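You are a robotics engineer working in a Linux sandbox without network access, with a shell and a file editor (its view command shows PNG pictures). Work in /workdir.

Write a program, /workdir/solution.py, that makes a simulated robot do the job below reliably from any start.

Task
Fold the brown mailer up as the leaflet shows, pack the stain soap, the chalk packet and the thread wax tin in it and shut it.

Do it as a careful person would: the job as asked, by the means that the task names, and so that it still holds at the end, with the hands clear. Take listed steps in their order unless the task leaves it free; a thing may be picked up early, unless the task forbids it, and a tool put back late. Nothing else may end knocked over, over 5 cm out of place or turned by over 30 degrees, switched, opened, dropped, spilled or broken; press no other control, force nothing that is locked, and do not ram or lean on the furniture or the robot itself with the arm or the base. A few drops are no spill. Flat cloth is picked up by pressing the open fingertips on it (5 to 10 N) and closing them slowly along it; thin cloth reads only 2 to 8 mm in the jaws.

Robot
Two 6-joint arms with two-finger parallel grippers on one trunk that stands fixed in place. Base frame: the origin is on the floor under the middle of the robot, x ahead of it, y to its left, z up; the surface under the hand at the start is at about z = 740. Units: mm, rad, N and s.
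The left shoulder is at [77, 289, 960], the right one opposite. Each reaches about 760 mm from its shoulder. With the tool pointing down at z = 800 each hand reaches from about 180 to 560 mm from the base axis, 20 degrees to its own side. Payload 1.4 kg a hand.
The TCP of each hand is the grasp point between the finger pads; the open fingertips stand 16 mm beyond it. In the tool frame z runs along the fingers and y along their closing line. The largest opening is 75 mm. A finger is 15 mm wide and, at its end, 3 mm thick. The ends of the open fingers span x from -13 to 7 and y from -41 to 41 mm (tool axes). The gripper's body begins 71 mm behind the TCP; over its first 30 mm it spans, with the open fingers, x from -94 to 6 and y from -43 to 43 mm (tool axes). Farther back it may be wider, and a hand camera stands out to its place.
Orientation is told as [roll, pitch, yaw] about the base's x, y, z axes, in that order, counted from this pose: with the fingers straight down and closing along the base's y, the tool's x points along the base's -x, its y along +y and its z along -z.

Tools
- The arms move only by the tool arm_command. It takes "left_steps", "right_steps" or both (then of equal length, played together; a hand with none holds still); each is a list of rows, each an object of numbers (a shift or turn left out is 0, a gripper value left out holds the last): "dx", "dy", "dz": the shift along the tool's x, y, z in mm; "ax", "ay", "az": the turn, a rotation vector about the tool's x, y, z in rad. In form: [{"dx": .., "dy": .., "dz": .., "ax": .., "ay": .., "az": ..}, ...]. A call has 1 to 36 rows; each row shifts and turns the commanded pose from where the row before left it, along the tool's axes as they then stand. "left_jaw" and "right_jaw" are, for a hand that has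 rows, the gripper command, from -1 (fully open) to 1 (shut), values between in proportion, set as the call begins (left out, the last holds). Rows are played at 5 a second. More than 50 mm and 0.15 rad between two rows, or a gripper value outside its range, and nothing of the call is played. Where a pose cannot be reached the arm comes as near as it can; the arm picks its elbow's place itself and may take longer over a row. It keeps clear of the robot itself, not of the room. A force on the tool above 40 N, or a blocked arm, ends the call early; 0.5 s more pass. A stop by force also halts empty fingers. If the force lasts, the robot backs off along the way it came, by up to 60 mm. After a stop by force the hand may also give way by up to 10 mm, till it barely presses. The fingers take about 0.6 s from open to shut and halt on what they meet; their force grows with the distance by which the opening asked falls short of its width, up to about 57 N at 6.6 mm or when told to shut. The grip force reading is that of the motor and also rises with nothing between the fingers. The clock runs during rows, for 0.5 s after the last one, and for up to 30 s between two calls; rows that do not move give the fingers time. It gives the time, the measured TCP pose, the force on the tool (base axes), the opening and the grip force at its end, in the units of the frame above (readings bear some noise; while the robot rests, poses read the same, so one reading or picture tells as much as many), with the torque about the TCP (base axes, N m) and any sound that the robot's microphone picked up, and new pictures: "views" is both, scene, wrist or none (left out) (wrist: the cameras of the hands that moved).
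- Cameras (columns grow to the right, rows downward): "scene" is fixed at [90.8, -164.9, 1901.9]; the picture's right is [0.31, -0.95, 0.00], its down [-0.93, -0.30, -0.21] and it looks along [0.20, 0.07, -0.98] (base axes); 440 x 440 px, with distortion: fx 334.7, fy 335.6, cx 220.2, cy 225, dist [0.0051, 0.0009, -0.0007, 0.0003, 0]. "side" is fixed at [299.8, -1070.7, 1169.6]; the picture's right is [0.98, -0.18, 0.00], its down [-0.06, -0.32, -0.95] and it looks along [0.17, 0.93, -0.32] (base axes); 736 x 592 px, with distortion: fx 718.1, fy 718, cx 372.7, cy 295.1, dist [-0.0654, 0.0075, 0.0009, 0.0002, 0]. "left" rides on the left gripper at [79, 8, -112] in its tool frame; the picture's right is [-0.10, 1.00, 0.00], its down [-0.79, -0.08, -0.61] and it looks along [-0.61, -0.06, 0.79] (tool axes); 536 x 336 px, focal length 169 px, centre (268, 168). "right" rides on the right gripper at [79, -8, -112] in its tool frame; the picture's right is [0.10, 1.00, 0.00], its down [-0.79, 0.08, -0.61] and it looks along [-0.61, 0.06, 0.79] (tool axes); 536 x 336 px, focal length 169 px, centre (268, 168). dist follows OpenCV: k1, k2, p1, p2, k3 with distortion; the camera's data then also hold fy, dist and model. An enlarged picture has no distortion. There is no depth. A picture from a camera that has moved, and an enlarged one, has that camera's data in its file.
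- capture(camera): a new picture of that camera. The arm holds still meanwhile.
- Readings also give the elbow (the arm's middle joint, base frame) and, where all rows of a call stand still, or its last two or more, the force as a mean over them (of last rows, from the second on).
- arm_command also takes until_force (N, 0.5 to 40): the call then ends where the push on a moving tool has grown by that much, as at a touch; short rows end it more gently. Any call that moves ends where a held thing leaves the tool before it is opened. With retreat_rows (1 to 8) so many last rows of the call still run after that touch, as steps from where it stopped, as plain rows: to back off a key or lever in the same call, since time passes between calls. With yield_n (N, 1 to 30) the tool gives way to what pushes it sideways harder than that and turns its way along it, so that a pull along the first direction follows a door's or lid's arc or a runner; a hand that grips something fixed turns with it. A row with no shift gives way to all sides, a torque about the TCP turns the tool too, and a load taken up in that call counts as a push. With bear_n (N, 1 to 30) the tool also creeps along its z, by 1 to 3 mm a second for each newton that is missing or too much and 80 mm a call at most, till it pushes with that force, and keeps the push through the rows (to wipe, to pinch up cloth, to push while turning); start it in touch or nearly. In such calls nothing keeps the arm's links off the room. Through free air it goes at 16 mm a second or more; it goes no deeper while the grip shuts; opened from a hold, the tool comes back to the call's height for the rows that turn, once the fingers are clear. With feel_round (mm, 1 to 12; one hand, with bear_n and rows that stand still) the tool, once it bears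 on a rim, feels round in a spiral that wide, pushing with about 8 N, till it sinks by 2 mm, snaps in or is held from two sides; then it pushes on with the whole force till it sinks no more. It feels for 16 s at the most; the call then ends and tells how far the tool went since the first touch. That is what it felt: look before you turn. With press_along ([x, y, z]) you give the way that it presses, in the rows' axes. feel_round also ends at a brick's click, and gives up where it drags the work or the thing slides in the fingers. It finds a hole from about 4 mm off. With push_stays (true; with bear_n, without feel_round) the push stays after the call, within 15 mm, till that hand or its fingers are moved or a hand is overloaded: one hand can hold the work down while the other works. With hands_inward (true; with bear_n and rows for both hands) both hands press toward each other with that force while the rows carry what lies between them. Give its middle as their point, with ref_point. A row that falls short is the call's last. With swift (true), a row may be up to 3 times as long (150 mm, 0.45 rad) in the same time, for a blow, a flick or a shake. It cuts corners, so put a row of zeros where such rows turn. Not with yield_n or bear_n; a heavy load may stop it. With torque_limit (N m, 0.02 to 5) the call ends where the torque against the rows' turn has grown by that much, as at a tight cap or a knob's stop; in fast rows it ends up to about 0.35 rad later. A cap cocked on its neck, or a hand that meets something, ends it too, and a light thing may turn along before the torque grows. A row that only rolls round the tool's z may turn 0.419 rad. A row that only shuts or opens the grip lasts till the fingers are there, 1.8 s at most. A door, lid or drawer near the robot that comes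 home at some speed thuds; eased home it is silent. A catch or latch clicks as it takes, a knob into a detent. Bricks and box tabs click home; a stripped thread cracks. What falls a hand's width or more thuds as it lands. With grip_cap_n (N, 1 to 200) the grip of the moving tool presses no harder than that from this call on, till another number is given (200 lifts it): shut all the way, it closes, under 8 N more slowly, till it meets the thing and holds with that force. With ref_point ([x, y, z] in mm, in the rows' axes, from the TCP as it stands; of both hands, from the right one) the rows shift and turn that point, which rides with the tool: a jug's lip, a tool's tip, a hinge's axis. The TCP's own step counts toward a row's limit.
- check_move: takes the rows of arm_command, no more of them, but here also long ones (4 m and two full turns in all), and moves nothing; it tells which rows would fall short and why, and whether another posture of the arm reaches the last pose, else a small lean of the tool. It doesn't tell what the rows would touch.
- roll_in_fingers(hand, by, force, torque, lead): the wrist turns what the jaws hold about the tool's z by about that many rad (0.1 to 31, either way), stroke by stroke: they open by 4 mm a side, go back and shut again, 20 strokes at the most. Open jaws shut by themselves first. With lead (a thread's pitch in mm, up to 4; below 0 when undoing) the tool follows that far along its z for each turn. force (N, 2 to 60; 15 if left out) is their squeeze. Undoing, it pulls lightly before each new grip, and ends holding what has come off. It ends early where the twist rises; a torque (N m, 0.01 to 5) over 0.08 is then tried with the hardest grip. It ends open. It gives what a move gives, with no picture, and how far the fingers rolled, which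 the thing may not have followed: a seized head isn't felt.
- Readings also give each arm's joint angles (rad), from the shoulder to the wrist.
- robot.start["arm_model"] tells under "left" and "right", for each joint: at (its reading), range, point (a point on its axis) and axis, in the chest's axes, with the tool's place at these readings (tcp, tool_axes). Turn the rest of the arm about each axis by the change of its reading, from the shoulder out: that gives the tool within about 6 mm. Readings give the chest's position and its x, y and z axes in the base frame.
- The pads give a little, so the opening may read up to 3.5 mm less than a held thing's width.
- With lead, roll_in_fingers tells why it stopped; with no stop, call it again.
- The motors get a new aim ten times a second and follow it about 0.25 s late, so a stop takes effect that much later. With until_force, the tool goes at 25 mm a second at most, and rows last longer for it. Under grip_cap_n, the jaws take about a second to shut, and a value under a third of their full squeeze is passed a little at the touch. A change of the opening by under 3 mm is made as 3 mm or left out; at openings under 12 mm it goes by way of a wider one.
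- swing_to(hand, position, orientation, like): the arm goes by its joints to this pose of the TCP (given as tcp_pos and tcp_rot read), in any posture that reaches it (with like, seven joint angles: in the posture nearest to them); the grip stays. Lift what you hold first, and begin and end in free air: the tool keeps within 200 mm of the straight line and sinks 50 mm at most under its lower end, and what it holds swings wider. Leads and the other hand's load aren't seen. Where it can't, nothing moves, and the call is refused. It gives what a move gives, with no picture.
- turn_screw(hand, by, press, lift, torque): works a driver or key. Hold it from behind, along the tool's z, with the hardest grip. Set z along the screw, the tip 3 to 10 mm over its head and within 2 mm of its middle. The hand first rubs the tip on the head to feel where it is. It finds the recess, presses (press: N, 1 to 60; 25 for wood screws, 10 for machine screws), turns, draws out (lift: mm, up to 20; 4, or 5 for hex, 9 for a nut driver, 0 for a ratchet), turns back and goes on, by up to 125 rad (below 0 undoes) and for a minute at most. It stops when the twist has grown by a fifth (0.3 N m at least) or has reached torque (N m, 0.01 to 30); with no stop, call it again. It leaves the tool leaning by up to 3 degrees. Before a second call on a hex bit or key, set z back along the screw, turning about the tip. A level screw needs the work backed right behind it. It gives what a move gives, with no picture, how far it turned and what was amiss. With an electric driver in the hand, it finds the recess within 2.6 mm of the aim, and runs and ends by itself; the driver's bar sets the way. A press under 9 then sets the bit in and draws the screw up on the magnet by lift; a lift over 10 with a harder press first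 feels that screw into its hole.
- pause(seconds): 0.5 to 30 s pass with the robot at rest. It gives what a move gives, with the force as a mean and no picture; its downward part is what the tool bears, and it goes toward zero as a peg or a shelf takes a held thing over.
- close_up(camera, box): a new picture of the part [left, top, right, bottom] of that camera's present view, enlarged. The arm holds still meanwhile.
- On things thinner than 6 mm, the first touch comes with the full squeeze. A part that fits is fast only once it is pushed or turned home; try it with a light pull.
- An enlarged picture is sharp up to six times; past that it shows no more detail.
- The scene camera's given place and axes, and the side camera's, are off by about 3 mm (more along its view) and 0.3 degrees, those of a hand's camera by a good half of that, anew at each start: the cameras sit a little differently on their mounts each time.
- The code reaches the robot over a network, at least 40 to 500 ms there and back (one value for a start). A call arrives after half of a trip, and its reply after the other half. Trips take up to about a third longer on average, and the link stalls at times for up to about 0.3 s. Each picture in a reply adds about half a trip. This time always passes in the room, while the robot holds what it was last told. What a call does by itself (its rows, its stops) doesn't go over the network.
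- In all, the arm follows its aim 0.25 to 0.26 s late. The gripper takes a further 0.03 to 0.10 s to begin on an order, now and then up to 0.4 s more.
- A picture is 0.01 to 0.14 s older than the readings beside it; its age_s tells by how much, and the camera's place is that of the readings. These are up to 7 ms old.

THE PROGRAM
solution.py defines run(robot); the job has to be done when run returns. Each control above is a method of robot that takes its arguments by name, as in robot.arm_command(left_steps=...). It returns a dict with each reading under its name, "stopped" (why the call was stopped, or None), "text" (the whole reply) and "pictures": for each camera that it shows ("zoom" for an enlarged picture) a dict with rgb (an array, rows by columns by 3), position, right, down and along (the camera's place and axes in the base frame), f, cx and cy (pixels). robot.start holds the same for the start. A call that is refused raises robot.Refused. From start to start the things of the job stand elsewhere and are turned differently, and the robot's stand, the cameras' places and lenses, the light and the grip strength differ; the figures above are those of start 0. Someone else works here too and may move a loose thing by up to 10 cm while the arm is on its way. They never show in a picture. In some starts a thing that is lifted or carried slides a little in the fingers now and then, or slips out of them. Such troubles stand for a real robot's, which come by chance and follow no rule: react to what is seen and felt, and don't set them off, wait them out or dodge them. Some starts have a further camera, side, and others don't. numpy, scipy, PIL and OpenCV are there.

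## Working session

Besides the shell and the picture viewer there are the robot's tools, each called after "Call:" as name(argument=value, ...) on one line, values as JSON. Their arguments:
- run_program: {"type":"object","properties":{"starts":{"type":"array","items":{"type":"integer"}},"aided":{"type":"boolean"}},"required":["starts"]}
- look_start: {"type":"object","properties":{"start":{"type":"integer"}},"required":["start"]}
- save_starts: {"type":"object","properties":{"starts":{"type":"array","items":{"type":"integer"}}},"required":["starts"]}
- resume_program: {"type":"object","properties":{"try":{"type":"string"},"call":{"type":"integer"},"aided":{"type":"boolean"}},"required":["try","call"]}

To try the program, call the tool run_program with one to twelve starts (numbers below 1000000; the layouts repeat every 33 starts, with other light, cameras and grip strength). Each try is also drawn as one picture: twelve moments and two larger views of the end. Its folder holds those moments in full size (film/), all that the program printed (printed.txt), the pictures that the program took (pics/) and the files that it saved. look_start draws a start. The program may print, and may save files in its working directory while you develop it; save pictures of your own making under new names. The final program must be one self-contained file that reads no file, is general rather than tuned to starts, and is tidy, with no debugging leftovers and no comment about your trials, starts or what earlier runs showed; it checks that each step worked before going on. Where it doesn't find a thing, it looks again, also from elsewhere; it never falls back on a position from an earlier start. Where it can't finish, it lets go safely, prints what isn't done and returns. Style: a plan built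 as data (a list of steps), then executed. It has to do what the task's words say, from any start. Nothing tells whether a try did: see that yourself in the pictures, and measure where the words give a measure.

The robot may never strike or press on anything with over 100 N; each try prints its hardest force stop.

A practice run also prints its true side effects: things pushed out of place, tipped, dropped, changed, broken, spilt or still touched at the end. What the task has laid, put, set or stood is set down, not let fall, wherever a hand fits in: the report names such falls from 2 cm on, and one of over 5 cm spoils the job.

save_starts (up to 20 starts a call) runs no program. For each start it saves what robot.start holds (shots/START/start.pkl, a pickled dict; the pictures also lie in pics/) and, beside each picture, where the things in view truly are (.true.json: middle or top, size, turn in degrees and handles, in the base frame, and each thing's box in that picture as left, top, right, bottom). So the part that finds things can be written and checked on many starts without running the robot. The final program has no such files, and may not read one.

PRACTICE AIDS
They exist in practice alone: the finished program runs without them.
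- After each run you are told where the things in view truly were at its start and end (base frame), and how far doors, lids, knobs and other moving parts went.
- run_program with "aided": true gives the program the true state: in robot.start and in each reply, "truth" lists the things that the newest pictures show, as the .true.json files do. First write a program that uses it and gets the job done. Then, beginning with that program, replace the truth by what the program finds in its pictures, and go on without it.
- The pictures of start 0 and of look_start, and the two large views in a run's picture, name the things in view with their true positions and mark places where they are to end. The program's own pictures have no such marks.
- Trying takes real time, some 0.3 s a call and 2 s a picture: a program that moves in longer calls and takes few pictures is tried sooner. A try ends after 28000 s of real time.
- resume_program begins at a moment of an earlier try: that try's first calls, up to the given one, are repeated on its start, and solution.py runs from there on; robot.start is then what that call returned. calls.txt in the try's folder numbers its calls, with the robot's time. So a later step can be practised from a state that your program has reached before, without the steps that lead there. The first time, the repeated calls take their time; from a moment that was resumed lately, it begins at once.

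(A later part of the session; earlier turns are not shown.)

```bash
cd /workdir && cat src/40_arm.py
```

```text
# ---------------------------------------------------------------- the arms

TIP = Pose((0, 0, 16))
DOWN = np.diag([-1.0, 1.0, -1.0])
JOINTS = [0, 1, 3, 4, 5, 6]


class Arm:
    """One arm's kinematics, its calibration and what it was last told.

    Poses are those of the point between the fingertips.
    """

    PLAY = np.radians([0.23, 0.07, 0.03, 0.05, 0.09, 0.07])
    SAG = np.radians([0, 0.04, 0.05, 0.6, 1.05, 0])
    STIFFNESS = vec(80, 80, 80, 10, 10, 10)
    BIAS = np.radians([0, -0.4, -0.1, -0.2, 0, 0])
    # joint zeros, base shift, base tilt, camera shift, camera turn, extra sag
    SPREAD = np.r_[0.02, 0.02, 0.02, 0.04, 0.04, 0.04, 12, 8, 5, 0.01, 0.025, [1.7] * 3, [0.004] * 3, 0.001, 0.005]

    def __init__(self, name, start):
        self.name = name
        model = start["arm_model"][name]
        self.zero = np.array(model["at"])[JOINTS]
        self.low, self.high = np.array(model["range"])[JOINTS].T
        chest = Pose(start["chest position"], np.array(start["chest axes"]).T)
        self.points = chest(np.array(model["point"])[JOINTS])
        self.axes = np.array([unit(chest.r @ a) for a in np.array(model["axis"])[JOINTS]])
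        u, _, v = np.linalg.svd(np.array(model["tool_axes"]).T)
        self.home = chest * Pose(model["tcp"], u @ v) * TIP
        self.errors = np.zeros(len(self.SPREAD))
        self.sightings = []
        self.read(start)
        self.mount = self.nominal(self.q).inverse() * View(start["pictures"][name]).pose
        self.aim, self.sent = self.q.copy(), self.q.copy()
        self.way, self.trim = np.zeros(6), np.zeros(6)
        self.goal, self.push = self.pose(), np.zeros(3)

    def read(self, reply):
        self.q = np.array(reply[self.name + "_joint angles"])[JOINTS]
        self.width = reply[self.name + "_grip_width"]
        self.force = np.array(reply[self.name + "_wrist_force"])

    def chain(self, q):
        """The tip's pose, and the joints' points and axes."""
        p, r, points, axes = np.zeros(3), np.eye(3), [], []
        for point, axis, angle in zip(self.points, self.axes, q - self.zero):
            o, a = p + r @ point, r @ axis
            step = rot(a * angle)
            p, r = o + step @ (p - o), step @ r
            points.append(o)
            axes.append(a)
        return Pose(p, r) * self.home, np.array(points), np.array(axes)

    def nominal(self, q):
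        return self.chain(q)[0]

    def weight(self, q):
        """The torque of the arm's own weight on each joint."""
        tip, points, axes = self.chain(q)
        masses = np.array([(points[1] + points[2]) / 2, (points[2] + points[3]) / 2, points[4], tip((-40, 0, -126))])
        carried = np.array([[0, 0, 0, 0], [1.2, 1, 0.7, 0.8], [0, 1, 0.7, 0.8], [0, 0, 0.7, 0.8],
                            [0, 0, 0, 0.8], [0, 0, 0, 0.8]])
        levers = carried @ masses - carried.sum(1)[:, None] * points
        return -0.00981 * (levers[:, 1] * axes[:, 0] - levers[:, 0] * axes[:, 1])

    def true(self, q, play=0, errors=None, weight=None):
        """Where the tip really is at these readings."""
        e = self.errors if errors is None else errors
        weight = self.weight(q) if weight is None else weight
        sag = (self.SAG + vec(0, e[17], 0, e[18], 0, 0)) * weight
        tip = self.nominal(q + e[:6] + sag - self.PLAY * play)
        tilt = rot(vec(e[9], e[10], 0))
        return Pose(self.points[0] + e[6:9] + tilt @ (tip.p - self.points[0]), tilt @ tip.r)

    def play(self):
        return np.clip((self.sent - self.q) / vec(0.004, 0.01, 0.01, 0.01, 0.01, 0.01), -1, 1)

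    def strain(self):
        """The torque that each joint surely puts on the world, beyond its friction."""
        lag, drag = self.sent - self.q - self.BIAS, self.drag(self.q)
        return self.STIFFNESS * (lag - np.clip(lag, -drag, drag))

    def pose(self):
        return self.true(self.q, self.play(), weight=self.weight(self.q) - self.strain())

    def torques(self, q, push):
        return self.jacobian(q)[:3].T @ push / 1000

    def felt(self):
        """The force that the tip puts on the world; its part across the fingers is the surer one."""
        trust = 1 / (self.STIFFNESS * self.drag(self.q))
        lever = self.jacobian(self.q)[:3].T / 1000
        torque = self.STIFFNESS * (self.sent - self.q - self.BIAS - self.drag(self.q) * self.way)
        return np.linalg.lstsq(lever * trust[:, None], torque * trust, rcond=None)[0]

    def lens(self, errors=None):
        e = self.errors if errors is None else errors
        return self.mount.nudged(e[11:17])

    def jacobian(self, q):
        tip, points, axes = self.chain(q)
        return np.vstack([np.cross(axes, tip.p - points).T, axes.T])

    def solve(self, pose, q, push=np.zeros(3), margin=0.07):
        """The readings near q at which the tip is at this pose, or None."""
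        for _ in range(25):
            miss = self.true(q, weight=self.weight(q) - self.torques(q, push)).twist_to(pose)
            if np.abs(miss[:3]).max() < 0.05 and np.abs(miss[3:]).max() < 3e-4:
                return q if (q > self.low + margin).all() and (q < self.high - margin).all() and q[2] > 0.35 else None
            step = np.linalg.lstsq(self.jacobian(q), miss, rcond=None)[0]
            q = q + step * min(1, 0.4 / np.abs(step).max())
        return None

    def drag(self, q):
        """By how much each joint trails its command for friction."""
        return np.radians([0.25, np.clip(0.175 * self.weight(q)[1] - 0.3, 0.5, 2), 0.9, 0.8, 0.85, 0.85])

    def command(self):
        """The joint command that brings the arm to rest at its aim."""
        spring = self.torques(self.aim, self.push) / self.STIFFNESS
        return self.aim + self.drag(self.aim) * self.way + self.trim + self.BIAS + spring

    def learn(self, lens, information):
        """Refit the calibration with one more measured pose of the hand's camera."""
        spread = 0.3 * np.linalg.inv(information) + np.diag(np.repeat((0.5, 0.0015), 3) ** 2)
        self.sightings.append((self.q, self.play(), self.weight(self.q), lens,
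                               np.linalg.cholesky(np.linalg.inv(spread)).T))

        def misses(scaled):
            e = scaled * self.SPREAD
            return np.concatenate([scaled] + [w @ (self.true(q, play, e, weight) * self.lens(e)).twist_to(seen)
                                              for q, play, weight, seen, w in self.sightings])

        fit = least_squares(misses, self.errors / self.SPREAD, loss="soft_l1", f_scale=2, max_nfev=12)
        self.errors = fit.x * self.SPREAD
        self.goal = self.true(self.aim)


def between(start, waypoints, step, angle):
    """Poses from start through the waypoints, at most step mm and angle rad apart."""
    poses = []
    for goal in waypoints:
        twist = start.twist_to(goal)
        n = max(1, int(np.ceil(max(np.linalg.norm(twist[:3]) / step, np.linalg.norm(twist[3:]) / angle) - 1e-6)))
        poses += [start.nudged(twist * (i + 1) / n) for i in range(n)]
        start = goal
    return poses


class Body:
    """Moves the two arms and takes pictures."""

    def __init__(self, robot):
        self.robot, self.reply = robot, robot.start
        self.arms = {h: Arm(h, robot.start) for h in HANDS}
        self.scene = View(robot.start["pictures"]["scene"])
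        self.overhead = self.scene.pose

    def take(self, reply):
        self.reply = reply
        for arm in self.arms.values():
            arm.read(reply)

    def play(self, commands, jaws=None, rest=0, **options):
        """Send joint commands, one list for each hand that moves, as rows."""
        n = max(len(c) for c in commands.values()) + rest
        tracks = {h: [self.arms[h].nominal(q) * TIP.inverse() for q in [self.arms[h].sent] + c + c[-1:] * (n - len(c))]
                  for h, c in commands.items()}
        rows = {h: [] for h in commands}
        for i in range(n):
            parts = max(len(between(t[i], [t[i + 1]], 48, 0.145)) for t in tracks.values())
            for h, t in tracks.items():
                poses = [t[i].nudged(t[i].twist_to(t[i + 1]) * k / parts) for k in range(parts + 1)]
                for a, b in zip(poses, poses[1:]):
                    step = a.inverse() * b
                    rows[h].append(dict(zip(("dx", "dy", "dz", "ax", "ay", "az"),
                                            np.r_[step.p, rotvec(step.r)].tolist())))
        for h, opening in (jaws or {}).items():
            options[h + "_jaw"] = float(np.clip(1 - opening / 37.5, -1, 1))
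        for i in range(0, max(map(len, rows.values())), 36):
            self.take(self.robot.arm_command(**{h + "_steps": r[i:i + 36] for h, r in rows.items()}, **options))
            if self.reply["stopped"] or any("as far as" in key for key in self.reply):
                for h in commands:
                    arm = self.arms[h]
                    arm.sent, arm.aim, arm.way = arm.q.copy(), arm.q.copy(), np.zeros(6)
                    arm.goal, arm.push = arm.pose(), np.zeros(3)
                raise Failed(f"the arm was stopped: {self.reply['stopped'] or [k + str(v) for k, v in self.reply.items() if 'as far as' in k]}")
        for h, c in commands.items():
            self.arms[h].sent = c[-1]

    def move(self, ways, step=25, angle=0.1, **options):
        """Take each hand through its waypoints: poses, or poses with the force that the tip is to put on the world."""
        plans = {}
        for h, waypoints in ways.items():
            arm, plans[h] = self.arms[h], []
            q, pose, push = arm.aim, arm.goal, arm.push
            for waypoint in waypoints:
                goal, force = waypoint if isinstance(waypoint, tuple) else (waypoint, np.zeros(3))
                twist = pose.twist_to(goal)
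                n = int(np.ceil(max(np.linalg.norm(twist[:3]) / step, np.linalg.norm(twist[3:]) / angle,
                                    np.linalg.norm(force - push) / 3, 1e-3)))
                for t in np.arange(1, n + 1) / n:
                    q = arm.solve(pose.nudged(twist * t), q, push + (force - push) * t)
                    if q is None:
                        raise Failed(f"the {h} hand cannot reach {goal.p.round()}")
                    plans[h].append((q, pose.nudged(twist * t), push + (force - push) * t))
                pose, push = goal, force
        commands = {h: [] for h in ways}
        for h, plan in plans.items():
            arm = self.arms[h]
            for q, arm.goal, arm.push in plan:
                arm.way = np.clip(arm.way + (q - arm.aim) / 0.004, -1, 1)
                arm.trim = arm.trim * np.exp(-np.abs(q - arm.aim).max() / 0.3)
                arm.aim = q
                commands[h].append(arm.command())
        self.play(commands, **options)

    def settle(self, hands, within=1.2, tries=4):
        """Correct the commands of free hands till their tips are at their goals."""
        for _ in range(tries):
            commands = {}
            for h in hands:
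                arm = self.arms[h]
                miss = arm.pose().twist_to(arm.goal)
                if np.linalg.norm(miss[:3]) > within:
                    lag = np.linalg.solve(arm.jacobian(arm.q), miss)
                    drag = arm.drag(arm.aim)
                    tension = np.clip((arm.sent - arm.q - (arm.command() - arm.aim - drag * arm.way - arm.trim)) / drag, -1, 1)
                    active = np.abs(lag) > 0.0012
                    back = active & (lag * arm.way < 0)
                    arm.way = np.where(active, np.sign(lag) * np.where(back, 0.8, np.maximum(np.abs(arm.way), 0.8)), arm.way)
                    arm.trim = np.where(back, 0, arm.trim + active * lag)
                    commands[h] = [arm.command()]
            if not commands:
                return
            self.play(commands)

    def grip(self, hand, opening, rest=3, **options):
        self.play({hand: [self.arms[hand].sent]}, {hand: opening}, rest, **options)

    def wrist_view(self, hand):
        arm = self.arms[hand]
        self.seen = self.robot.capture(camera=hand)
        return View(self.seen["pictures"][hand], arm.pose() * arm.lens())

    def scene_view(self, middle=None, size=0):
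        """The whole overhead picture, or an enlarged square of that size in mm round a point."""
        if middle is None:
            self.seen = self.robot.capture(camera="scene")
            return View(self.seen["pictures"]["scene"], self.overhead)
        side = min(self.scene.rgb.shape[:2])
        half = int(np.clip(size / 2 * self.scene.focal[0] / self.scene.pose.inverse()(middle)[2], side / 12, side / 2))
        u, v = np.clip(self.scene.project(middle), half, np.array(self.scene.rgb.shape[1::-1]) - half).astype(int).tolist()
        self.seen = self.robot.close_up(camera="scene", box=[u - half, v - half, u + half, v + half])
        return View(self.seen["pictures"]["zoom"], self.overhead)
```

```bash
cd /workdir && cat src/50_job.py exp/dev.py
```

```text
# ---------------------------------------------------------------- the job

def facing(yaw, lean=0, towards=0):
    """A tool orientation: fingers down and turned by yaw, then leant so that the tips lead towards an azimuth."""
    return turn(turn(Z, towards) @ -Y, lean) @ turn(Z, yaw) @ DOWN


def pointing(lean_x, lean_y, camera):
    """A tool orientation whose tips lead by these angles along x and y, with the hand's camera towards a direction."""
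    z = unit((np.tan(np.radians(lean_x)), np.tan(np.radians(lean_y)), -1))
    y = unit(np.cross(z, camera))
    return np.c_[np.cross(y, z), y, z]


def own(hand):
    return 1 if hand == "left" else -1


def other(hand):
    return HANDS[hand == "left"]


def natural(hand, point, least=20):
    """The pose in which a hand reaches a point most easily."""
    out = point[:2] - (60, 300 * own(hand))
    azimuth = np.degrees(np.arctan2(out[1], out[0]))
    return Pose(point, facing(azimuth, max(least, (np.linalg.norm(out) - 440) / 4.5), azimuth))


MIDDLE = vec(0, 55, 0)


def press_spots():
    """Places on the flat blank where a fingertip can press."""
    polygons = [np.array(p[3], np.float32) for p in PANELS.values()]
    return np.array([(x, y, CARD) for x in range(-225, 226, 15) for y in range(-112, 300, 15)
                     if max(cv2.pointPolygonTest(g, (x, y), True) for g in polygons) > 14])


def slide_path(start, goal, turning):
    """Poses of the blank while it turns about its middle and that middle goes straight."""
    a, b = start(MIDDLE), goal(MIDDLE)
    n = int(max(abs(turning) / 4, np.linalg.norm(b - a) / 10)) + 1
    return [on_table(*(a + (b - a) * t)[:2], start.yaw + turning * t) * Pose(-MIDDLE) for t in np.arange(n + 1) / n]


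class Job:
    def __init__(self, robot):
        self.body = Body(robot)
        self.arms = self.body.arms
        self.box, self.shape, self.edge = None, {}, 0

    # ---- looking

    def park(self, hands=HANDS):
        self.body.move({h: [Pose((250, 400 * own(h), 950), facing(0))] for h in hands}, step=40, angle=0.13)

    def find_blank(self):
        rough, share = search_blank(self.body.scene_view())
        view = self.body.scene_view(rough((0, 90, 0)), 640)
        given = view.pose
        fit_to_blank(view, rough, 12)
        seen = given * view.pose.inverse() * rough
        middle = seen((0, 60, 0))
        middle = given.p + (middle - given.p) * (TABLE - given.p[2]) / (middle[2] - given.p[2])
        self.box = on_table(*(middle - turn(Z, seen.yaw) @ vec(0, 60, 0))[:2], seen.yaw)
        view.pose = given
        agree, _ = fit_to_blank(view, self.box, 5, (4, 0.005))
        self.body.overhead = view.pose

    def calibrate(self):
        views = [(330, 200, 900, 0, 10, -30), (360, 120, 830, -70, 10, -60), (300, 90, 850, -120, 25, -90),
                 (400, 60, 820, 20, 35, 0), (380, 0, 830, -40, 35, -100), (280, 60, 820, 40, 5, 0),
                 (380, 180, 810, -20, 25, -120)]
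        for h in HANDS:
            s, arm = own(h), self.arms[h]
            for x, y, z, yaw, lean, towards in views:
                self.body.move({h: [Pose((x, s * y, z), facing(s * yaw, lean, s * towards))]}, step=40, angle=0.13, rest=2)
                view = self.body.wrist_view(h)
                agree, information = fit_to_blank(view, self.box, 25 if len(arm.sightings) < 3 else 12)
                if agree > 50:
                    arm.learn(view.pose, information)
            self.park([h])

    def locate(self, loose=(), reach=18):
        view = self.body.scene_view(self.box((0, 50, 30)), 620)
        self.box, self.shape, share = fit_mailer(view, self.box, self.shape, loose, reach)
        return share

    # ---- sliding the flat blank

    def slide(self, goal, turning):
        """Press on the flat blank with both hands and take it as far towards the goal as they reach."""
        path, spots = slide_path(self.box, goal, turning), press_spots()
        tracks = np.array([pose(spots) for pose in path])
        room = {}
        for h in HANDS:
            out = np.linalg.norm(tracks[..., :2] - (60, 300 * own(h)), axis=-1)
            room[h] = np.minimum.reduce([580 - out, out - 250, tracks[..., 0] - max(self.edge + 25, 285)])
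        apart = np.linalg.norm(spots[:, None] - spots, axis=-1) - 220
        across = tracks[:, :, None, 1] - tracks[:, None, :, 1] - 180
        margin = np.minimum(np.minimum(room["left"][:, :, None], room["right"][:, None]), np.minimum(apart, across))
        margin = np.minimum.accumulate(margin)
        last = int((margin.max((1, 2)) >= 0).sum()) - 1
        if last < 1:
            raise Failed("the blank is out of reach")
        chosen = np.unravel_index(margin[last].argmax(), apart.shape)
        ways = {h: tracks[:last + 1, i] for h, i in zip(HANDS, chosen)}
        self.body.move({h: [natural(h, w[0] + 70 * Z)] for h, w in ways.items()}, jaws=dict.fromkeys(HANDS, 0),
                       step=40, angle=0.13)
        self.body.move({h: [natural(h, w[0] + 10 * Z), (natural(h, w[0]), -10 * Z)] for h, w in ways.items()}, step=12)
        self.body.move({h: [(natural(h, p), -10 * Z + 5 * unit(d)) for p, d in zip(w, np.gradient(w, axis=0))]
                        for h, w in ways.items()}, step=12)
        self.body.move({h: [(natural(h, w[-1]), -8 * Z), natural(h, w[-1] + 5 * Z), natural(h, w[-1] + 70 * Z)]
                        for h, w in ways.items()})
        self.box = path[last]

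    # ---- folding

    def tip(self, point, r, finger=(0, 0, 0), force=(0, 0, 0)):
        """The waypoint that puts a fingertip at a point with a force, all in the mailer's frame."""
        return self.box * Pose(point, r) * Pose(-np.asarray(finger)), self.box.r @ force

    def against(self, panel, spot, angles, r, finger, across=0, along=0):
        """The waypoint that pushes a spot of a panel's outer face, across the panel and along it towards its crease."""
        pose = panel_poses(Pose(), {**self.shape, **angles})[panel]
        point = pose(spot)
        point[2] = max(point[2], 0)
        return self.tip(point, r, finger, pose.r @ (across * Z + along * np.cross(PANELS[panel][2], Z)))

    def hold(self, hand, point, r, force=22):
        point = vec(*point, CARD)
        self.body.move({hand: [self.tip(point - 90 * r[:, 2], r)]}, jaws={hand: 0}, step=40, angle=0.13)
        self.body.move({hand: [self.tip(point + 20 * Z, r), self.tip(point + 4 * Z, r),
                               self.tip(point, r, force=-force * Z)]}, step=15)

    def withdraw(self, hand, by=90):
        pose = self.arms[hand].goal
        self.body.move({hand: [pose, pose.shifted(12 * Z), pose.shifted(12 * Z - by * pose.r[:, 2])]})

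    def catch(self, hand, edge, inward, r, finger, push=5):
        """Set a fingertip on the table outside a panel's edge and slide it up against the edge."""
        arm, edge = self.arms[hand], vec(*edge, 0)
        for gap in (5, 8, 11):
            start = edge - gap * inward
            self.body.move({hand: [self.tip(start + 25 * Z, r, finger), self.tip(start + 8 * Z, r, finger)]}, step=15)
            self.body.move({hand: [self.tip(start, r, finger), self.tip(start, r, finger, -4 * Z)]}, step=3)
            landed = self.box.inverse()(arm.pose()(finger))
            goal = landed + inward * ((edge - landed) @ inward)
            self.body.move({hand: [self.tip(landed, r, finger, 1.5 * inward - 4 * Z),
                                   self.tip(goal, r, finger, 0.6 * push * inward - 4 * Z),
                                   self.tip(goal, r, finger, push * inward - 4 * Z)]}, step=2, rest=1)
            caught = self.box.inverse()(arm.pose()(finger))
            log("  land", landed, "catch", caught, "felt", self.box.r.T @ arm.felt())
            if (edge - landed) @ inward > -1 and (caught - edge) @ inward < 6 and caught[2] - landed[2] < 2:
                return
            self.body.move({hand: [self.tip(caught + 10 * Z, r, finger)]})
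        raise Failed("a fingertip did not catch the card's edge")

# ---- development harness
import pickle, copy, base64, zlib, traceback
np.set_printoptions(precision=1, suppress=True, linewidth=220)
_LOG=[]; _SNAP=[]
def log(*a):
    open('log.txt','a').write(' '.join(f'{x:.1f}' if isinstance(x,(float,np.floating)) else str(x) for x in a)+'\n')
class Counted:
    def __init__(s,robot,n=0): s._r=robot; s.n=n; s.start=robot.start; s.Refused=robot.Refused
    def __getattr__(s,name):
        k=name;f=getattr(s._r,k)
        def g(**kw):
            r=f(**kw); s.n+=1
            extra=[f'{k}: {v}' for k,v in r.items() if not any(w in k for w in ('tcp','force','torque','grip_','joint','elbow','chest','time','text','stopped','truth','pictures','taken'))]
            if extra and name!='check_move': log('   note',s.n,extra)
            return r
        return g
SHORT=lambda n:n.replace('brown mailer ','').replace('left ','L').replace('right ','R').replace(' wall','').replace('wall ','').replace('lid wing','wing').replace('front ear','fe').replace('back ear','be').replace(' flap','')
ORDER='front back Lfe Rfe Lbe Rbe Louter Ltop Linner Router Rtop Rinner lid Lwing Rwing tuck'.split()
def truth(job,tag='',cams=('scene',),side=True):
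    """log the true angles and keep pictures"""
    b=job.body; T={}
    for cam in cams:
        if cam=='scene': b.scene_view(job.box((0,30,40)),520); r=b.seen
        else: r=b.robot.capture(camera=cam)
        for t in r.get('truth',[]): T[t['name']]=t
        _SNAP.append((tag,list(r['pictures'].values())[0]['rgb']))
    if side and 'side' in job.sidecam:
        v=View(job.sidecam['side']);m=job.box((0,20,70));u=v.project(m);k=230*v.focal[0]/v.pose.inverse()(m)[2]
        H,W=v.rgb.shape[:2];k=min(k,H/1.6-1);u=np.clip(u,[k,k*.8],[W-k,H-k*.8])
        r=b.robot.close_up(camera='side',box=[int(u[0]-k),int(u[1]-k*.8),int(u[0]+k),int(u[1]+k*.8)])
        for t in r.get('truth',[]): T[t['name']]=t
        _SNAP.append((tag,r['pictures']['zoom']['rgb']))
    for i,(t,im) in enumerate(_SNAP):
        if im is not None: cv2.imwrite(f's{i:03d}_{t.replace(" ","_")}.jpg',im[:,:,::-1]); _SNAP[i]=(t,None)
    A={SHORT(n):t['now'] for n,t in T.items() if 'now' in t}
    m=T.get('brown mailer')
    log(f'[{b.robot.n}] {tag}:',' '.join(f'{k}={A[k]:.0f}' for k in ORDER if k in A and abs(A[k])>.5),'| ?',','.join(k for k in ORDER if k not in A),'|',m and (m['centre'],m['yaw'],m['tilt']))
    return A
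def zoom(job,tag,point,size=80,cam='side'):
    b=job.body; v=View(job.sidecam['side']) if cam=='side' else b.scene
    u=v.project(point);k=max(size/2*v.focal[0]/v.pose.inverse()(point)[2],20)
    r=b.robot.close_up(camera=cam,box=[int(u[0]-k),int(u[1]-k*.8),int(u[0]+k),int(u[1]+k*.8)])
    cv2.imwrite(f's{len(_SNAP):03d}_{tag}.jpg',r['pictures']['zoom']['rgb'][:,:,::-1]); _SNAP.append((tag,None))
    A={SHORT(t['name']):t['now'] for t in r.get('truth',[]) if 'now' in t}
    log(f'[{b.robot.n}] {tag}:',' '.join(f'{k}={A[k]:.0f}' for k in ORDER if k in A and abs(A[k])>.5))
    return A
def where(job,*hands,tag=''):
    for h in hands:
        a=job.arms[h];p=a.pose()
        log('   ',tag,h[0],'tip',job.box.inverse()(p.p),'miss',job.box.r.T@(p.p-a.goal.p),'read',-job.box.r.T@a.force,'felt',job.box.r.T@a.felt(),'w',a.width)
def checkpoint(job,name):
    r=job.body.robot; job.body.robot=None; seen,rep=job.body.seen,job.body.reply; job.body.seen=job.body.reply=None
    def enc(o):
        if isinstance(o,(Job,Body,Arm,Pose,View)) or type(o).__module__==Job.__module__ and hasattr(o,'__dict__'): return ('@obj',type(o).__name__,enc(o.__dict__))
        if isinstance(o,dict): return {k:enc(v) for k,v in o.items()}
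        if isinstance(o,(list,tuple)): return type(o)(enc(v) for v in o)
        if isinstance(o,np.ndarray) and o.ndim==3 and o.size>1e5: return ('@zeros',o.shape,str(o.dtype))
        return o
    pickle.dump((r.n,enc(job)),open(f'ck_{name}.pkl','wb')); job.body.robot=r; job.body.seen,job.body.reply=seen,rep
    log(f'checkpoint {name} at call {r.n}')
def restore(robot):
    def dec(o):
        if isinstance(o,tuple) and len(o)==3 and isinstance(o[0],str) and o[0]=='@obj':
            c=globals()[o[1]];x=c.__new__(c);x.__dict__.update(dec(o[2]));return x
        if isinstance(o,tuple) and len(o)==3 and isinstance(o[0],str) and o[0]=='@zeros': return np.zeros(o[1],o[2])
        if isinstance(o,dict): return {k:dec(v) for k,v in o.items()}
        if isinstance(o,(list,tuple)): return type(o)(dec(v) for v in o)
        return o
    n,e=pickle.loads(zlib.decompress(base64.b64decode(STATE)));job=dec(e);job.body.robot=Counted(robot,n);job.body.seen=None;job.body.reply=robot.start;job.arms=job.body.arms
    for a in job.arms.values(): a.__dict__.setdefault('push',np.zeros(3))
    job.__dict__.setdefault('shape',{}); job.__dict__.setdefault('edge',0)
    return job
LONG={SHORT('brown mailer '+n):n for n in []}
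for _n in PANELS: LONG[_n.replace('left ','L').replace('right ','R').replace('front ear','fe').replace('back ear','be')]=_n
DRY=False
def expect(w,**k): return w
def believe(job,A,**want):
    job.shape.update({LONG[k]:v for k,v in want.items()})
    job.shape.update({LONG[k]:v for k,v in A.items() if k in LONG})
def run(robot):
    if STATE: job=restore(robot)
    else:
        job=Job(Counted(robot)); job.sidecam={k:v for k,v in robot.start['pictures'].items() if k=='side'}
    try: experiment(job)
    except Exception: log(traceback.format_exc())
```

```bash
cd /workdir && cat exp/walls.py exp/ears.py build.py last.sh dry.py tools/fit.py tools/o2.py
```

```text
def chain(a):
    lid=np.interp(a,[0,14,26,40,140],[10,25,40,45,46])
    return {'back':a,'lid':lid,'tuck':3}
def front_wall(job):
    b=job.body;h="right";X0=42
    job.hold('left',(-12,28),pointing(14,-25,-X),25)
    finger=vec(0,-15,0); r=pointing(-5,6,-X)
    b.move({h:[job.tip((X0,-145,80),r,finger)]},jaws={h:30},step=40,angle=.13)
    job.catch(h,(X0,-130.5),Y,r,finger)
    E=lambda a,ac,al,out=0:job.against('front',(X0,-132-out,0),{'front':a},r,finger,ac,al)
    b.move({h:[job.tip((X0,-131,0),r,finger,(0,9,-4))]})
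    b.move({h:[E(4,2,9),E(14,3,9),E(30,4,7)]},step=2)
    b.move({h:[E(30,0,0),E(5,0,0,10)]},step=8); believe(job,truth(job,'set',side=False),front=6)
    r=pointing(-8,25,-X)
    def U(a,F=4.5,pre=3):
        s=8+max(0,min(a,90)-60)/5; k=np.radians(min(a-65,0))
        return job.against('front',(X0,-130.5+s*np.cos(k),s*np.sin(k)),{'front':a},r,finger,F,pre)
    b.move({h:[job.tip((X0,-138,0),r,finger,-2*Z),U(6,0,1),U(8,1.5,5),U(20,4,5),U(35,4.5,3)]},step=3)
    b.move({h:[U(a,4.3,2.5) for a in range(48,149,10)]},step=8); truth(job,'at150',side=False)
    b.robot.pause(seconds=15)
    b.move({h:[U(a,0,0) for a in range(140,59,-10)]},step=10); believe(job,{},front=83)
    job.withdraw(h); job.withdraw('left'); believe(job,truth(job,'front',side=False))
def back_wall(job):
    b=job.body;h="left";X0=-10
    finger=vec(5,20,0); r=pointing(28,-10,-X)
    b.move({h:[job.tip((X0,335,80),r,finger)]},jaws={h:40},step=40,angle=.13)
    job.hold('right',(0,-12),pointing(0,25,-Y),25)
    where(job,'right'); job.catch(h,(X0,313),-Y,r,finger,5)
    def U(a,lid,F,pre,out=0): return job.against('tuck',(X0,313+out,0),{'back':a,'lid':lid,'tuck':min(lid/3,6)},r,finger,F,pre)
    b.move({h:[U(0,0,-4,8),U(0,0,-1,8)]})
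    b.move({h:[U(1,1,.5,7),U(3,3,1,7),U(6,6,1.2,7),U(10,11,1.5,7),U(12,15,1.3,6.5),U(11,27,1.3,6.5),U(10,38,1.3,6.5)]},step=5)
    b.move({h:[U(10,38,0,2),U(6,28,0,1,3),U(2,16,0,0,8),U(0,4,0,0,15)]},step=10); believe(job,truth(job,'gap',side=False),lid=10)
    job.withdraw('right',90); job.hold('right',(215,0),pointing(0,32,-Y),22)
    R=lambda a:pointing(np.interp(a,[0,90],[28,25]),np.interp(a,[0,40,80,140],[-30,-30,-35,-15]),-X)
    def V(a,F,pre,s=32):
        c=chain(a); t=sum(c.values()); k=np.radians(min(t-60,0))
        return job.against('tuck',(X0,313-s*np.cos(k),s*np.sin(k)),c,R(a),finger,F,pre)
    b.move({h:[job.tip((X0,325,5),R(0),finger),job.tip((X0,300,3),R(0),finger,-2*Y)]},step=8)
    b.move({h:[V(a,1.3,np.interp(a,[2,20],[2,.3])) for a in (2,5,10,15,20,25,30,35,40)]},step=10)
    b.move({h:[V(a,1.3,.3) for a in range(45,101,5)]},step=15); truth(job,'v115',side=False)
    b.move({h:[V(a,0,0) for a in range(95,34,-10)]+[V(35,0,0,-25),V(30,0,0,-45)]},step=25); where(job,'right'); believe(job,truth(job,'rel',side=False),back=46,lid=22,tuck=1)
    R=lambda a:pointing(np.interp(a,[45,145],[38,20]),np.interp(a,[45,145],[-62,-15]),-X)
    def W(a,F,pre,off=2,d=38): return job.against('lid',(20,130+d,-off),{'back':a,'lid':22},R(a),(0,0,0),F,pre)
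    a0=job.shape['back']
    b.move({h:[job.tip((0,260,150),pointing(33,-40,-X)),W(a0-10,0,0,30,50),W(a0-8,0,0,10)]},jaws={h:0},step=30,angle=.13); truth(job,'behind',side=False)
    b.move({h:[W(a,np.interp(a,[a0,a0+40],[.5,2.7]),1) for a in range(int(a0),156,10)]},step=10); truth(job,'w150'); where(job,'right','left')
    b.robot.pause(seconds=15)
    b.move({h:[W(a,0,0) for a in range(145,64,-10)]+[W(65,0,0,30,40),job.tip((-20,220,140),pointing(33,-35,-X))]},step=20); believe(job,{},back=83)
    job.withdraw('right'); believe(job,truth(job,'back'))
def clear(job):
    job.body.move({'left':[job.tip((-200,260,200),pointing(10,-5,-X))]},step=40,angle=.13); job.park()
def dry(job):
    front_wall(job); back_wall(job); clear(job)
def experiment(job):
    back_wall(job); clear(job); believe(job,truth(job,'end')); log(job.locate(),job.box.p,job.box.yaw); checkpoint(job,'walls')
def cam(az): return turn(Z,az)@X
def mirror(hand,lx,ly,az):
    s=-own(hand); return pointing(s*lx,ly,cam(az)*vec(s,1,1))
def carry(job,goal):
    b=job.body;h='left'; a=job.shape['front']; r=pointing(12,90-a,-X)
    spot=panel_poses(Pose(),job.shape)['front']((-45,-100,1.5))
    b.move({h:[job.tip((-220,-20,200),r),job.tip(spot-90*r[:,2],r)]},jaws={h:40},step=40,angle=.13)
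    b.move({h:[job.tip(spot,r)]},step=15); where(job,h)
    b.grip(h,0,grip_cap_n=25); truth(job,'pinch'); where(job,h)
    start=job.box; W=[]
    for p in slide_path(start,goal,wrap(goal.yaw-start.yaw)):
        job.box=p; W.append(job.tip(spot,r,force=-2*Z))
    b.move({h:W},step=12); where(job,h)
    b.move({h:[job.tip(spot,r)]}); b.grip(h,40); b.move({h:[job.tip(spot-90*r[:,2],r),job.tip((-220,-60,160),r)]},grip_cap_n=200)
def ear(job,h,which,top=160,wait=0):
    b=job.body; s=-own(h); name=f'{h} {which} ear'; k=1 if which=='back' else -1
    T={'back':([-49,-53,-40],[-9,30,45],[-78,-125,-172],38,30),'front':([-8,-16,-26],[28,14,7],[-165,-165,-165],42,37)}[which]
    R=lambda a:mirror(h,*(np.interp(a,[-8,70,150],t) for t in T[:3]))
    def U(a,F,off=6):
        pose=panel_poses(Pose(),{**job.shape,name:a})[name]
        return expect(job.tip(pose((s*(100+T[3]),k*(61.5+T[4]),-off)),R(a),force=F*pose.r[:,2]),**{SHORT(name):min(a,150)})
    a0=job.shape.get(name,0); p=U(a0,0,22)
    b.move({h:[p[0].shifted(-80*p[0].r[:,2])]},jaws={h:0},step=40,angle=.13)
    b.move({h:[p]},step=15); truth(job,'pre '+SHORT(name),side=False)
    b.move({h:[U(a0,.5)]+[U(a,2.2) for a in range(10,91,10)]},step=8); truth(job,'90'); where(job,h)
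    b.move({h:[U(a,2.4) for a in range(100,top+1,10)]},step=8); truth(job,'top'); where(job,h)
    if wait: b.robot.pause(seconds=wait)
    p=U(75,0,22)
    b.move({h:[U(a,0) for a in range(150,79,-10)]+[p,p[0].shifted(-70*p[0].r[:,2])]},step=15); believe(job,truth(job,'rel',side=False),**{SHORT(name):82})
def experiment(job):
    carry(job,on_table(410,0,-90)); job.park(); believe(job,truth(job,'B')); log(job.locate(),job.box.p,job.box.yaw); checkpoint(job,'B')
    job.body.move({'left':[job.tip((-260,-20,140),mirror('right',31,7,-60))]},step=40,angle=.13)
    job.hold('left',(-155,-10),mirror('right',31,7,-60),22)
    ear(job,'right','back'); job.body.move({'right':[job.tip((200,-90,140),mirror('right',-15,25,-165))]},step=40,angle=.13); ear(job,'right','front')
def dry(job):
    believe(job,{},front=76,back=89,lid=26,Lfe=-8,Rfe=-8); experiment(job)
#!/usr/bin/env python3
"""build.py EXPERIMENT [CHECKPOINT.pkl]: assemble a development solution.py"""
import sys,glob,base64,zlib,pickle
src=''.join(open(f).read() for f in sorted(glob.glob('src/[1-8]*.py')))
state=None
if len(sys.argv)>2:
    raw=open(sys.argv[2],'rb').read(); state=base64.b64encode(zlib.compress(raw)).decode()
    print('try',sys.argv[2].split('/')[-2],'call',pickle.loads(raw)[0])
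out=src+open('exp/dev.py').read()+f'\nSTATE={state!r}\n'+open(f'exp/{sys.argv[1]}.py').read()
compile(out,'solution.py','exec'); open('solution.py','w').write(out)
#!/bin/bash
# last.sh [cols] [height] [glob]: newest run's log and a montage of its snapshots
cd /workdir; R=${R:-$(ls -dt runs/*/ | head -1)}; echo $R; cut -c1-260 $R/log.txt | tail -${N:-70}
F=$(ls $R/${3:-s*}.jpg 2>/dev/null); [ -n "$F" ] && python3 mont.py v/a.png ${1:-4} ${2:-330} $F
true
#!/usr/bin/env python3
"""dry.py EXP [x y yaw] : run exp's dry(job) with ideal arms; report self-avoid gaps and clearances; draw v/d.png"""
import os,sys,traceback
os.chdir('/workdir'); exec(open('tools/off.py').read()); exec(open('exp/dev.py').read()); STATE=None
def log(*a): pass
exec(open('tools/geo.py').read())
class Fake:
    start=start(14); n=0
    def pause(s,**k): return s.start
job=Job(Fake()); job.box=on_table(*map(float,sys.argv[2:5])) if len(sys.argv)>4 else None
DRY=True; EXPECT={}; KEEP=[]; OPEN={h:75 for h in HANDS}; IMS=[]; LIM=float(os.environ.get('LIM',8)); AZ=float(os.environ.get('AZ',-20)); EL=float(os.environ.get('EL',30)); TAG=['']; QUIET=[False]
_against=Job.against
def against(self,panel,spot,angles,*a,**k):
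    w=_against(self,panel,spot,angles,*a,**k); EXPECT[id(w[0])]={**self.shape,**angles}; KEEP.append(w); return w
Job.against=against
def expect(w,**angles):
    EXPECT[id(w[0])]={**job.shape,**{LONG[k]:v for k,v in angles.items()}}; KEEP.append(w); return w
NOW=[None]
def move(self,ways,step=25,angle=.1,jaws=None,**o):
    OPEN.update(jaws or {}); tracks={}; bad=0
    for h,W in ways.items():
        a=self.arms[h]; T=tracks[h]=[]; pose,push,q=a.goal,a.push,a.aim; A0=NOW[0] or dict(job.shape)
        for w in W:
            g,f=w if isinstance(w,tuple) else (w,np.zeros(3)); A1=EXPECT.get(id(g)); P=between(pose,[g],max(step,15),angle)
            for i,p in enumerate(P):
                t=(i+1)/len(P); F=push+(f-push)*t; q2=a.solve(p,q,F)
                if q2 is None:
                    q2=a.solve(p,q,F,margin=-1); bad=bad+1; bad<2 and print('   !! UNREACHABLE',h,TAG[0],job.box.inverse()(p.p),None if q2 is None else np.degrees(q2))
                q=q if q2 is None else q2
                T.append((q,q+a.torques(q,F)/a.STIFFNESS,None if A1 is None else {k:A0.get(k,0)*(1-t)+A1.get(k,0)*t for k in PANELS}))
            pose,push=g,f; A0=A1 or A0
        a.goal,a.push=pose,push
    worst=np.full(3,999.); C={}; J=99
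    for i in range(max(map(len,tracks.values()))):
        S={h:tracks[h][min(i,len(tracks[h])-1)] if h in tracks else (self.arms[h].aim,self.arms[h].sent,None) for h in HANDS}
        worst=np.minimum(worst,self_gaps(self.arms,{h:S[h][1] for h in HANDS},OPEN)); A={}
        if any(np.abs(S[h][1]-S[h][0]).max()>.05 for h in HANDS): worst=np.minimum(worst,self_gaps(self.arms,{h:S[h][1 if h in tracks else 0] for h in HANDS},OPEN))
        for h in tracks:
            if S[h][2]: A.update({k:v for k,v in S[h][2].items() if abs(v-job.shape.get(k,0))>1e-6}); NOW[0]=S[h][2]
        A={**job.shape,**A} if any(S[h][2] for h in tracks) else (NOW[0] or job.shape)
        if any(S[h][2] for h in tracks): NOW[0]=A
        for h in HANDS:
            a=self.arms[h]
            if h in tracks: J=min(J,np.degrees(np.minimum(S[h][1]-a.low,a.high-S[h][1]).min()))
            for k,g in clearances(parts(h,S[h][0]),job.box,A,LIM).items():
                if (h in tracks or NOW[0]) and not (k[0] in ('f+','f-') and h not in tracks and np.linalg.norm(a.push)>9 and k[1] in ('table','floor','left outer','right outer')): C[(h[0],)+k]=min(g,C.get((h[0],)+k,99))
    for h in tracks: a=self.arms[h]; a.q=a.aim=tracks[h][-1][0]; a.sent=tracks[h][-1][1]
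    if not QUIET[0]: print(f'{TAG[0]:9s}',''.join(h[0] for h in ways),'arms %.0f body %.0f J %.0f |'%(worst[0],worst[1:].min(),J),' '.join(f"{h}:{p}/{SHORT(n)}={g:.0f}" for (h,p,n),g in C.items() if not (p in ("f+","f-") and n=="table" and g>-3)))
    TAG[0]=''
def parts(h,q):
    a=job.arms[h]; fix=a.true(q,weight=a.weight(q)-a.torques(q,a.push))*a.nominal(q).inverse(); return {k:fix(v) for k,v in hand_points(a,q,OPEN[h]).items()}
Body.move=move
Body.grip=lambda s,h,o,**k:OPEN.update({h:o})
Body.settle=lambda *a,**k:None
Arm.pose=lambda s:s.goal if hasattr(s,'goal') else s.true(s.q)
def truth(job,tag='',*a,**k):
    IMS.append(draw(job.box,NOW[0] or job.shape,[parts(h,job.arms[h].aim) for h in HANDS],AZ,EL,size=380,label=tag)); print('--',tag); return {}
zoom=lambda job,tag,*a,**k:truth(job,tag)
def believe(job,A,**want): job.shape.update({LONG[k]:v for k,v in want.items()}); NOW[0]=None
where=lambda *a,**k:None
checkpoint=lambda *a:None
Job.locate=lambda *a,**k:1
exec(open(f'exp/{sys.argv[1]}.py').read())
QUIET[0]=True; _b=job.box; job.box=on_table(2000,0,0); job.park(); job.box=_b; QUIET[0]=False
try: dry(job)
except Exception: traceback.print_exc()
if IMS:
    while len(IMS)%4: IMS.append(IMS[0]*0)
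    cv2.imwrite('v/d.png',np.vstack([np.hstack(IMS[i:i+4]) for i in range(0,len(IMS),4)]))
# offline optimiser of hand orientations: frames = [(angles, {hand:(point,r,finger,force,opening,contacts)})]
exec(open('/workdir/tools/off.py').read()); exec(open('/workdir/tools/geo.py').read())
ARMS={h:Arm(h,start(14)) for h in HANDS}
LONG={n.replace('left ','L').replace('right ','R').replace('front ear','fe').replace('back ear','be'):n for n in PANELS}
SHORTN={v:k for k,v in LONG.items()}
def ang(**k): return {LONG[a]:v for a,v in k.items()}
SEED={}
def ik(h,pose,F):
    a=ARMS[h]; q=SEED.get(h)
    for q0 in ([q] if q is not None else [])+[None]:
        if q0 is None:
            q0=a.zero.copy(); p0=a.true(q0)
            for p in between(p0,[natural(h,vec(330,200*own(h),900)),pose],120,.5)[:-1]:
                q1=a.solve(p,q0,F,margin=-1); q0=q0 if q1 is None else q1
        q=a.solve(pose,q0,F,margin=-1)
        if q is not None and np.abs(q[3:]).max()<2.4: return q
    return None
_C={}
def parts_of(h,q,F,opening):
    a=ARMS[h]; fix=a.true(q,weight=a.weight(q)-a.torques(q,F))*a.nominal(q).inverse()
    return {k:fix(v[::2]) for k,v in hand_points(a,q,opening).items()}
def evaluate(box,frames,lim=25,ims=None,view=(-20,30)):
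    """worst margins: name -> value (positive is good)"""
    W={}
    def put(k,v): W[k]=min(W.get(k,999),v)
    for fi,(A,hands) in enumerate(frames):
        cloud={};PP=[];QS={}
        for h,(point,r,finger,force,opening,contacts) in hands.items():
            a=ARMS[h]; pose=box*Pose(point,r)*Pose(-np.asarray(finger,float)); F=box.r@np.asarray(force,float)
            key=(h,pose.p.round(2).tobytes(),pose.r.round(4).tobytes(),opening)
            if key not in _C:
                if len(_C)>300: _C.clear()
                q=ik(h,pose,F)
                if q is None: _C[key]=None
                else:
                    SEED[h]=q; c=q+a.torques(q,F)/a.STIFFNESS
                    _C[key]=(q,c,parts_of(h,q,F,opening),np.concatenate([v[::3] for v in hand_points(a,c,opening).values()]+[v[::2] for v in parts_of(h,q,F,opening).values()]))
            if _C[key] is None:
                w=pose((-44,0,-182)); put(h[0]+':reach',-50-abs(np.linalg.norm(w-ARMS[h].points[1])-400)/5); continue
            q,c,P,p=_C[key]; cloud[h]=p; QS[h]=(q,c); PP.append(P)
            put(h[0]+':joint',np.degrees(np.minimum(c-a.low,a.high-c)[[0,1,3,4,5]].min())*1.5-6); put(h[0]+':elbow',(np.degrees(q[2])-25))
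            d=np.stack([p[:,0]-135,np.abs(p[:,1])-470,np.maximum(875-p[:,2],p[:,2]-925)],-1)
            put(h[0]+':body',np.minimum(np.linalg.norm(np.maximum(d,0),axis=-1)+np.minimum(d.max(-1),0),np.where(p[:,2]<925,np.hypot(p[:,0],p[:,1])-90,999)).min()-20)
            if getattr(box,'leaflet',None): allp=np.concatenate(list(P.values())); put(h[0]+':leaflet',np.maximum(box.leaflet[0]+.28*(allp[:,2]-TABLE)-allp[:,0],allp[:,1]-box.leaflet[1]).min())
            tipp=box(point); Q={k:(v[np.linalg.norm(v-tipp,axis=1)>contacts.get('near',45)] if k in('f+','f-') and False else v) for k,v in P.items()}
            poses=panel_poses(box,A)
            for k,pts in P.items():
                fin=k in('f+','f-')
                if not(fin and 'table' in contacts): put(f'{h[0]}:{k}/table',pts[:,2].min()-TABLE)
                for n,pp in poses.items():
                    if fin and (contacts.get(SHORTN[n])=='out' or contacts.get((k,SHORTN[n]))=='out'):
                        d=pp.inverse()(pts); flat=d*[1,1,0]+[0,0,1.5]; m=panel_gap(n,Pose(),flat)<.1
                        pen=d[m&(d[:,2]<25),2].max() if (m&(d[:,2]<25)).any() else -30
                        put(f'{h[0]}:pen{k}/{SHORTN[n]}@{fi}',25-3*max(0,pen))
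                    if fin and (SHORTN[n] in contacts or (k,SHORTN[n]) in contacts): continue
                    d=pp.inverse()(pts); poly=np.array(PANELS[n][3]); m=(np.abs(d[:,2])<lim+3)&(d[:,:2]>poly.min(0)-lim).all(1)&(d[:,:2]<poly.max(0)+lim).all(1)
                    if m.any():
                        g=panel_gap(n,pp,pts[m]); put(f'{h[0]}:{k}/{SHORTN[n]}@{fi}',g.min()-.3*(g<4).sum())
        if len(cloud)==2:
            d=cKDTree(cloud['left']).query(cloud['right'],distance_upper_bound=90)[0]; put(f'arms@{fi}',min(d.min(),90)-22-.3*(d<15).sum())
        if len(cloud)==2: put(f'fore@{fi}',min(fore_gap(ARMS[h],q,cloud[other(h)]) for h in HANDS for q in QS[h])-22)
        if ims is not None: ims.append(draw(box,A,PP,*view,size=380,label=str(fi)))
    return W
def show(W,n=6): return ' '.join(f'{k}={v:.0f}' for k,v in sorted(W.items(),key=lambda t:t[1])[:n])
def optimise(make,params,boxes,iters=150,seed=0,cap=25,draw_to='/workdir/v/d.png',view=(-20,30)):
    """params: name -> (start, low, high)"""
    rng=np.random.default_rng(seed); names=list(params); x=np.array([params[n][0] for n in names],float); lo,hi=(np.array([params[n][i] for n in names],float) for i in(1,2)); x0=x.copy()
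    def f(x):
        W={}
        for i,b in enumerate(boxes):
            for k,v in evaluate(b,make(**dict(zip(names,x)))).items(): W[f'{i}|{k}']=v
        v=np.minimum(np.array(list(W.values())),cap); v=v[v<cap] if (v<cap).any() else np.array([cap])
        return v.min()-.02*(cap-v).sum()-.5*np.sum(((x-x0)/(hi-lo+1e-9))**2),W
    best,W=f(x)
    for it in range(iters):
        s=.3*(1-it/iters)+.04; m=rng.random(len(x))<max(.35,1.5/len(x))
        y=np.clip(x+m*rng.normal(size=len(x))*s*(hi-lo),lo,hi)
        if (y==x).all(): continue
        v,W2=f(y)
        if v>best: best,W,x=v,W2,y
    print({n:round(float(v)) for n,v in zip(names,x)},'\n  ',show(W,8))
    if draw_to:
        ims=[]; evaluate(boxes[0],make(**dict(zip(names,x))),ims=ims,view=view)
        while len(ims)%4: ims.append(ims[0]*0)
        cv2.imwrite(draw_to,np.vstack([np.hstack(ims[i:i+4]) for i in range(0,len(ims),4)]))
    return dict(zip(names,x))
def on(panel,spot,A): return panel_poses(Pose(),A)[LONG[panel]](spot)
def cam(az): return turn(Z,az)@X
def hold(point,r,force=22,*contacts): return (vec(*point),r,(0,0,0),(0,0,-force),0,dict.fromkeys(('table','floor','Router','Louter','Rtop','Ltop','Rinner','Linner')+contacts))

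def B(x,y,yaw,leaflet=None):
    b=on_table(x,y,yaw); b.leaflet=leaflet; return b
POSE_B=[B(372,0,-90,(555,-140)),B(405,0,-90)]
def back_off(fr,hand,by):
    A,H=fr; p,r,*rest=H[hand]; return (A,{**H,hand:(p+by if np.ndim(by) else p-by*r[:,2],r,*rest)})
exec(open('/workdir/tools/fit.py').read())
import sys
H=hold((-155,-10,3),pointing(31,7,cam(-60)),20)
def make(a0,a1,a2,b0,b1,b2,c0,c2,rad,z):
    F=[]
    for a in (-8,30,70,110,150):
        A=ang(**S,**{E:a}); I=lambda *v:np.interp(a,[-8,70,150][::1 if len(v)==3 else 2],v)
        F.append((A,{'left':H,'right':(on(E,(100+rad,k*(61.5+z),-7),A),pointing(I(a0,a1,a2),I(b0,b1,b2),cam(I(c0,c2))),(0,0,0),(0,0,0),0,{E:'out'})}))
    return F+[back_off(F[0],'right',vec(10,k*15,0))]
if sys.argv[1]=='b':
  S=dict(front=78,back=86,lid=26); E='Rbe'; k=1
  for c in (-170,-90):
    optimise(make,dict(a0=(-42,-55,0),a1=(-45,-55,0),a2=(-35,-50,20),b0=(0,-15,30),b1=(25,-10,45),b2=(42,0,50),c0=(c,-220,20),c2=(-172,-220,20),rad=(40,37,48),z=(30,27,36)),POSE_B,iters=300,view=(30,35))
else:
  S=dict(front=78,back=86,lid=26,Rbe=80); E='Rfe'; k=-1
  optimise(make,dict(a0=(-8,-55,20),a1=(-15,-55,20),a2=(-25,-50,20),b0=(20,-10,40),b1=(14,-10,45),b2=(7,-20,40),c0=(-165,-220,20),c2=(-165,-220,20),rad=(42,38,48),z=(35,28,40)),POSE_B,iters=400,view=(30,35))
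```

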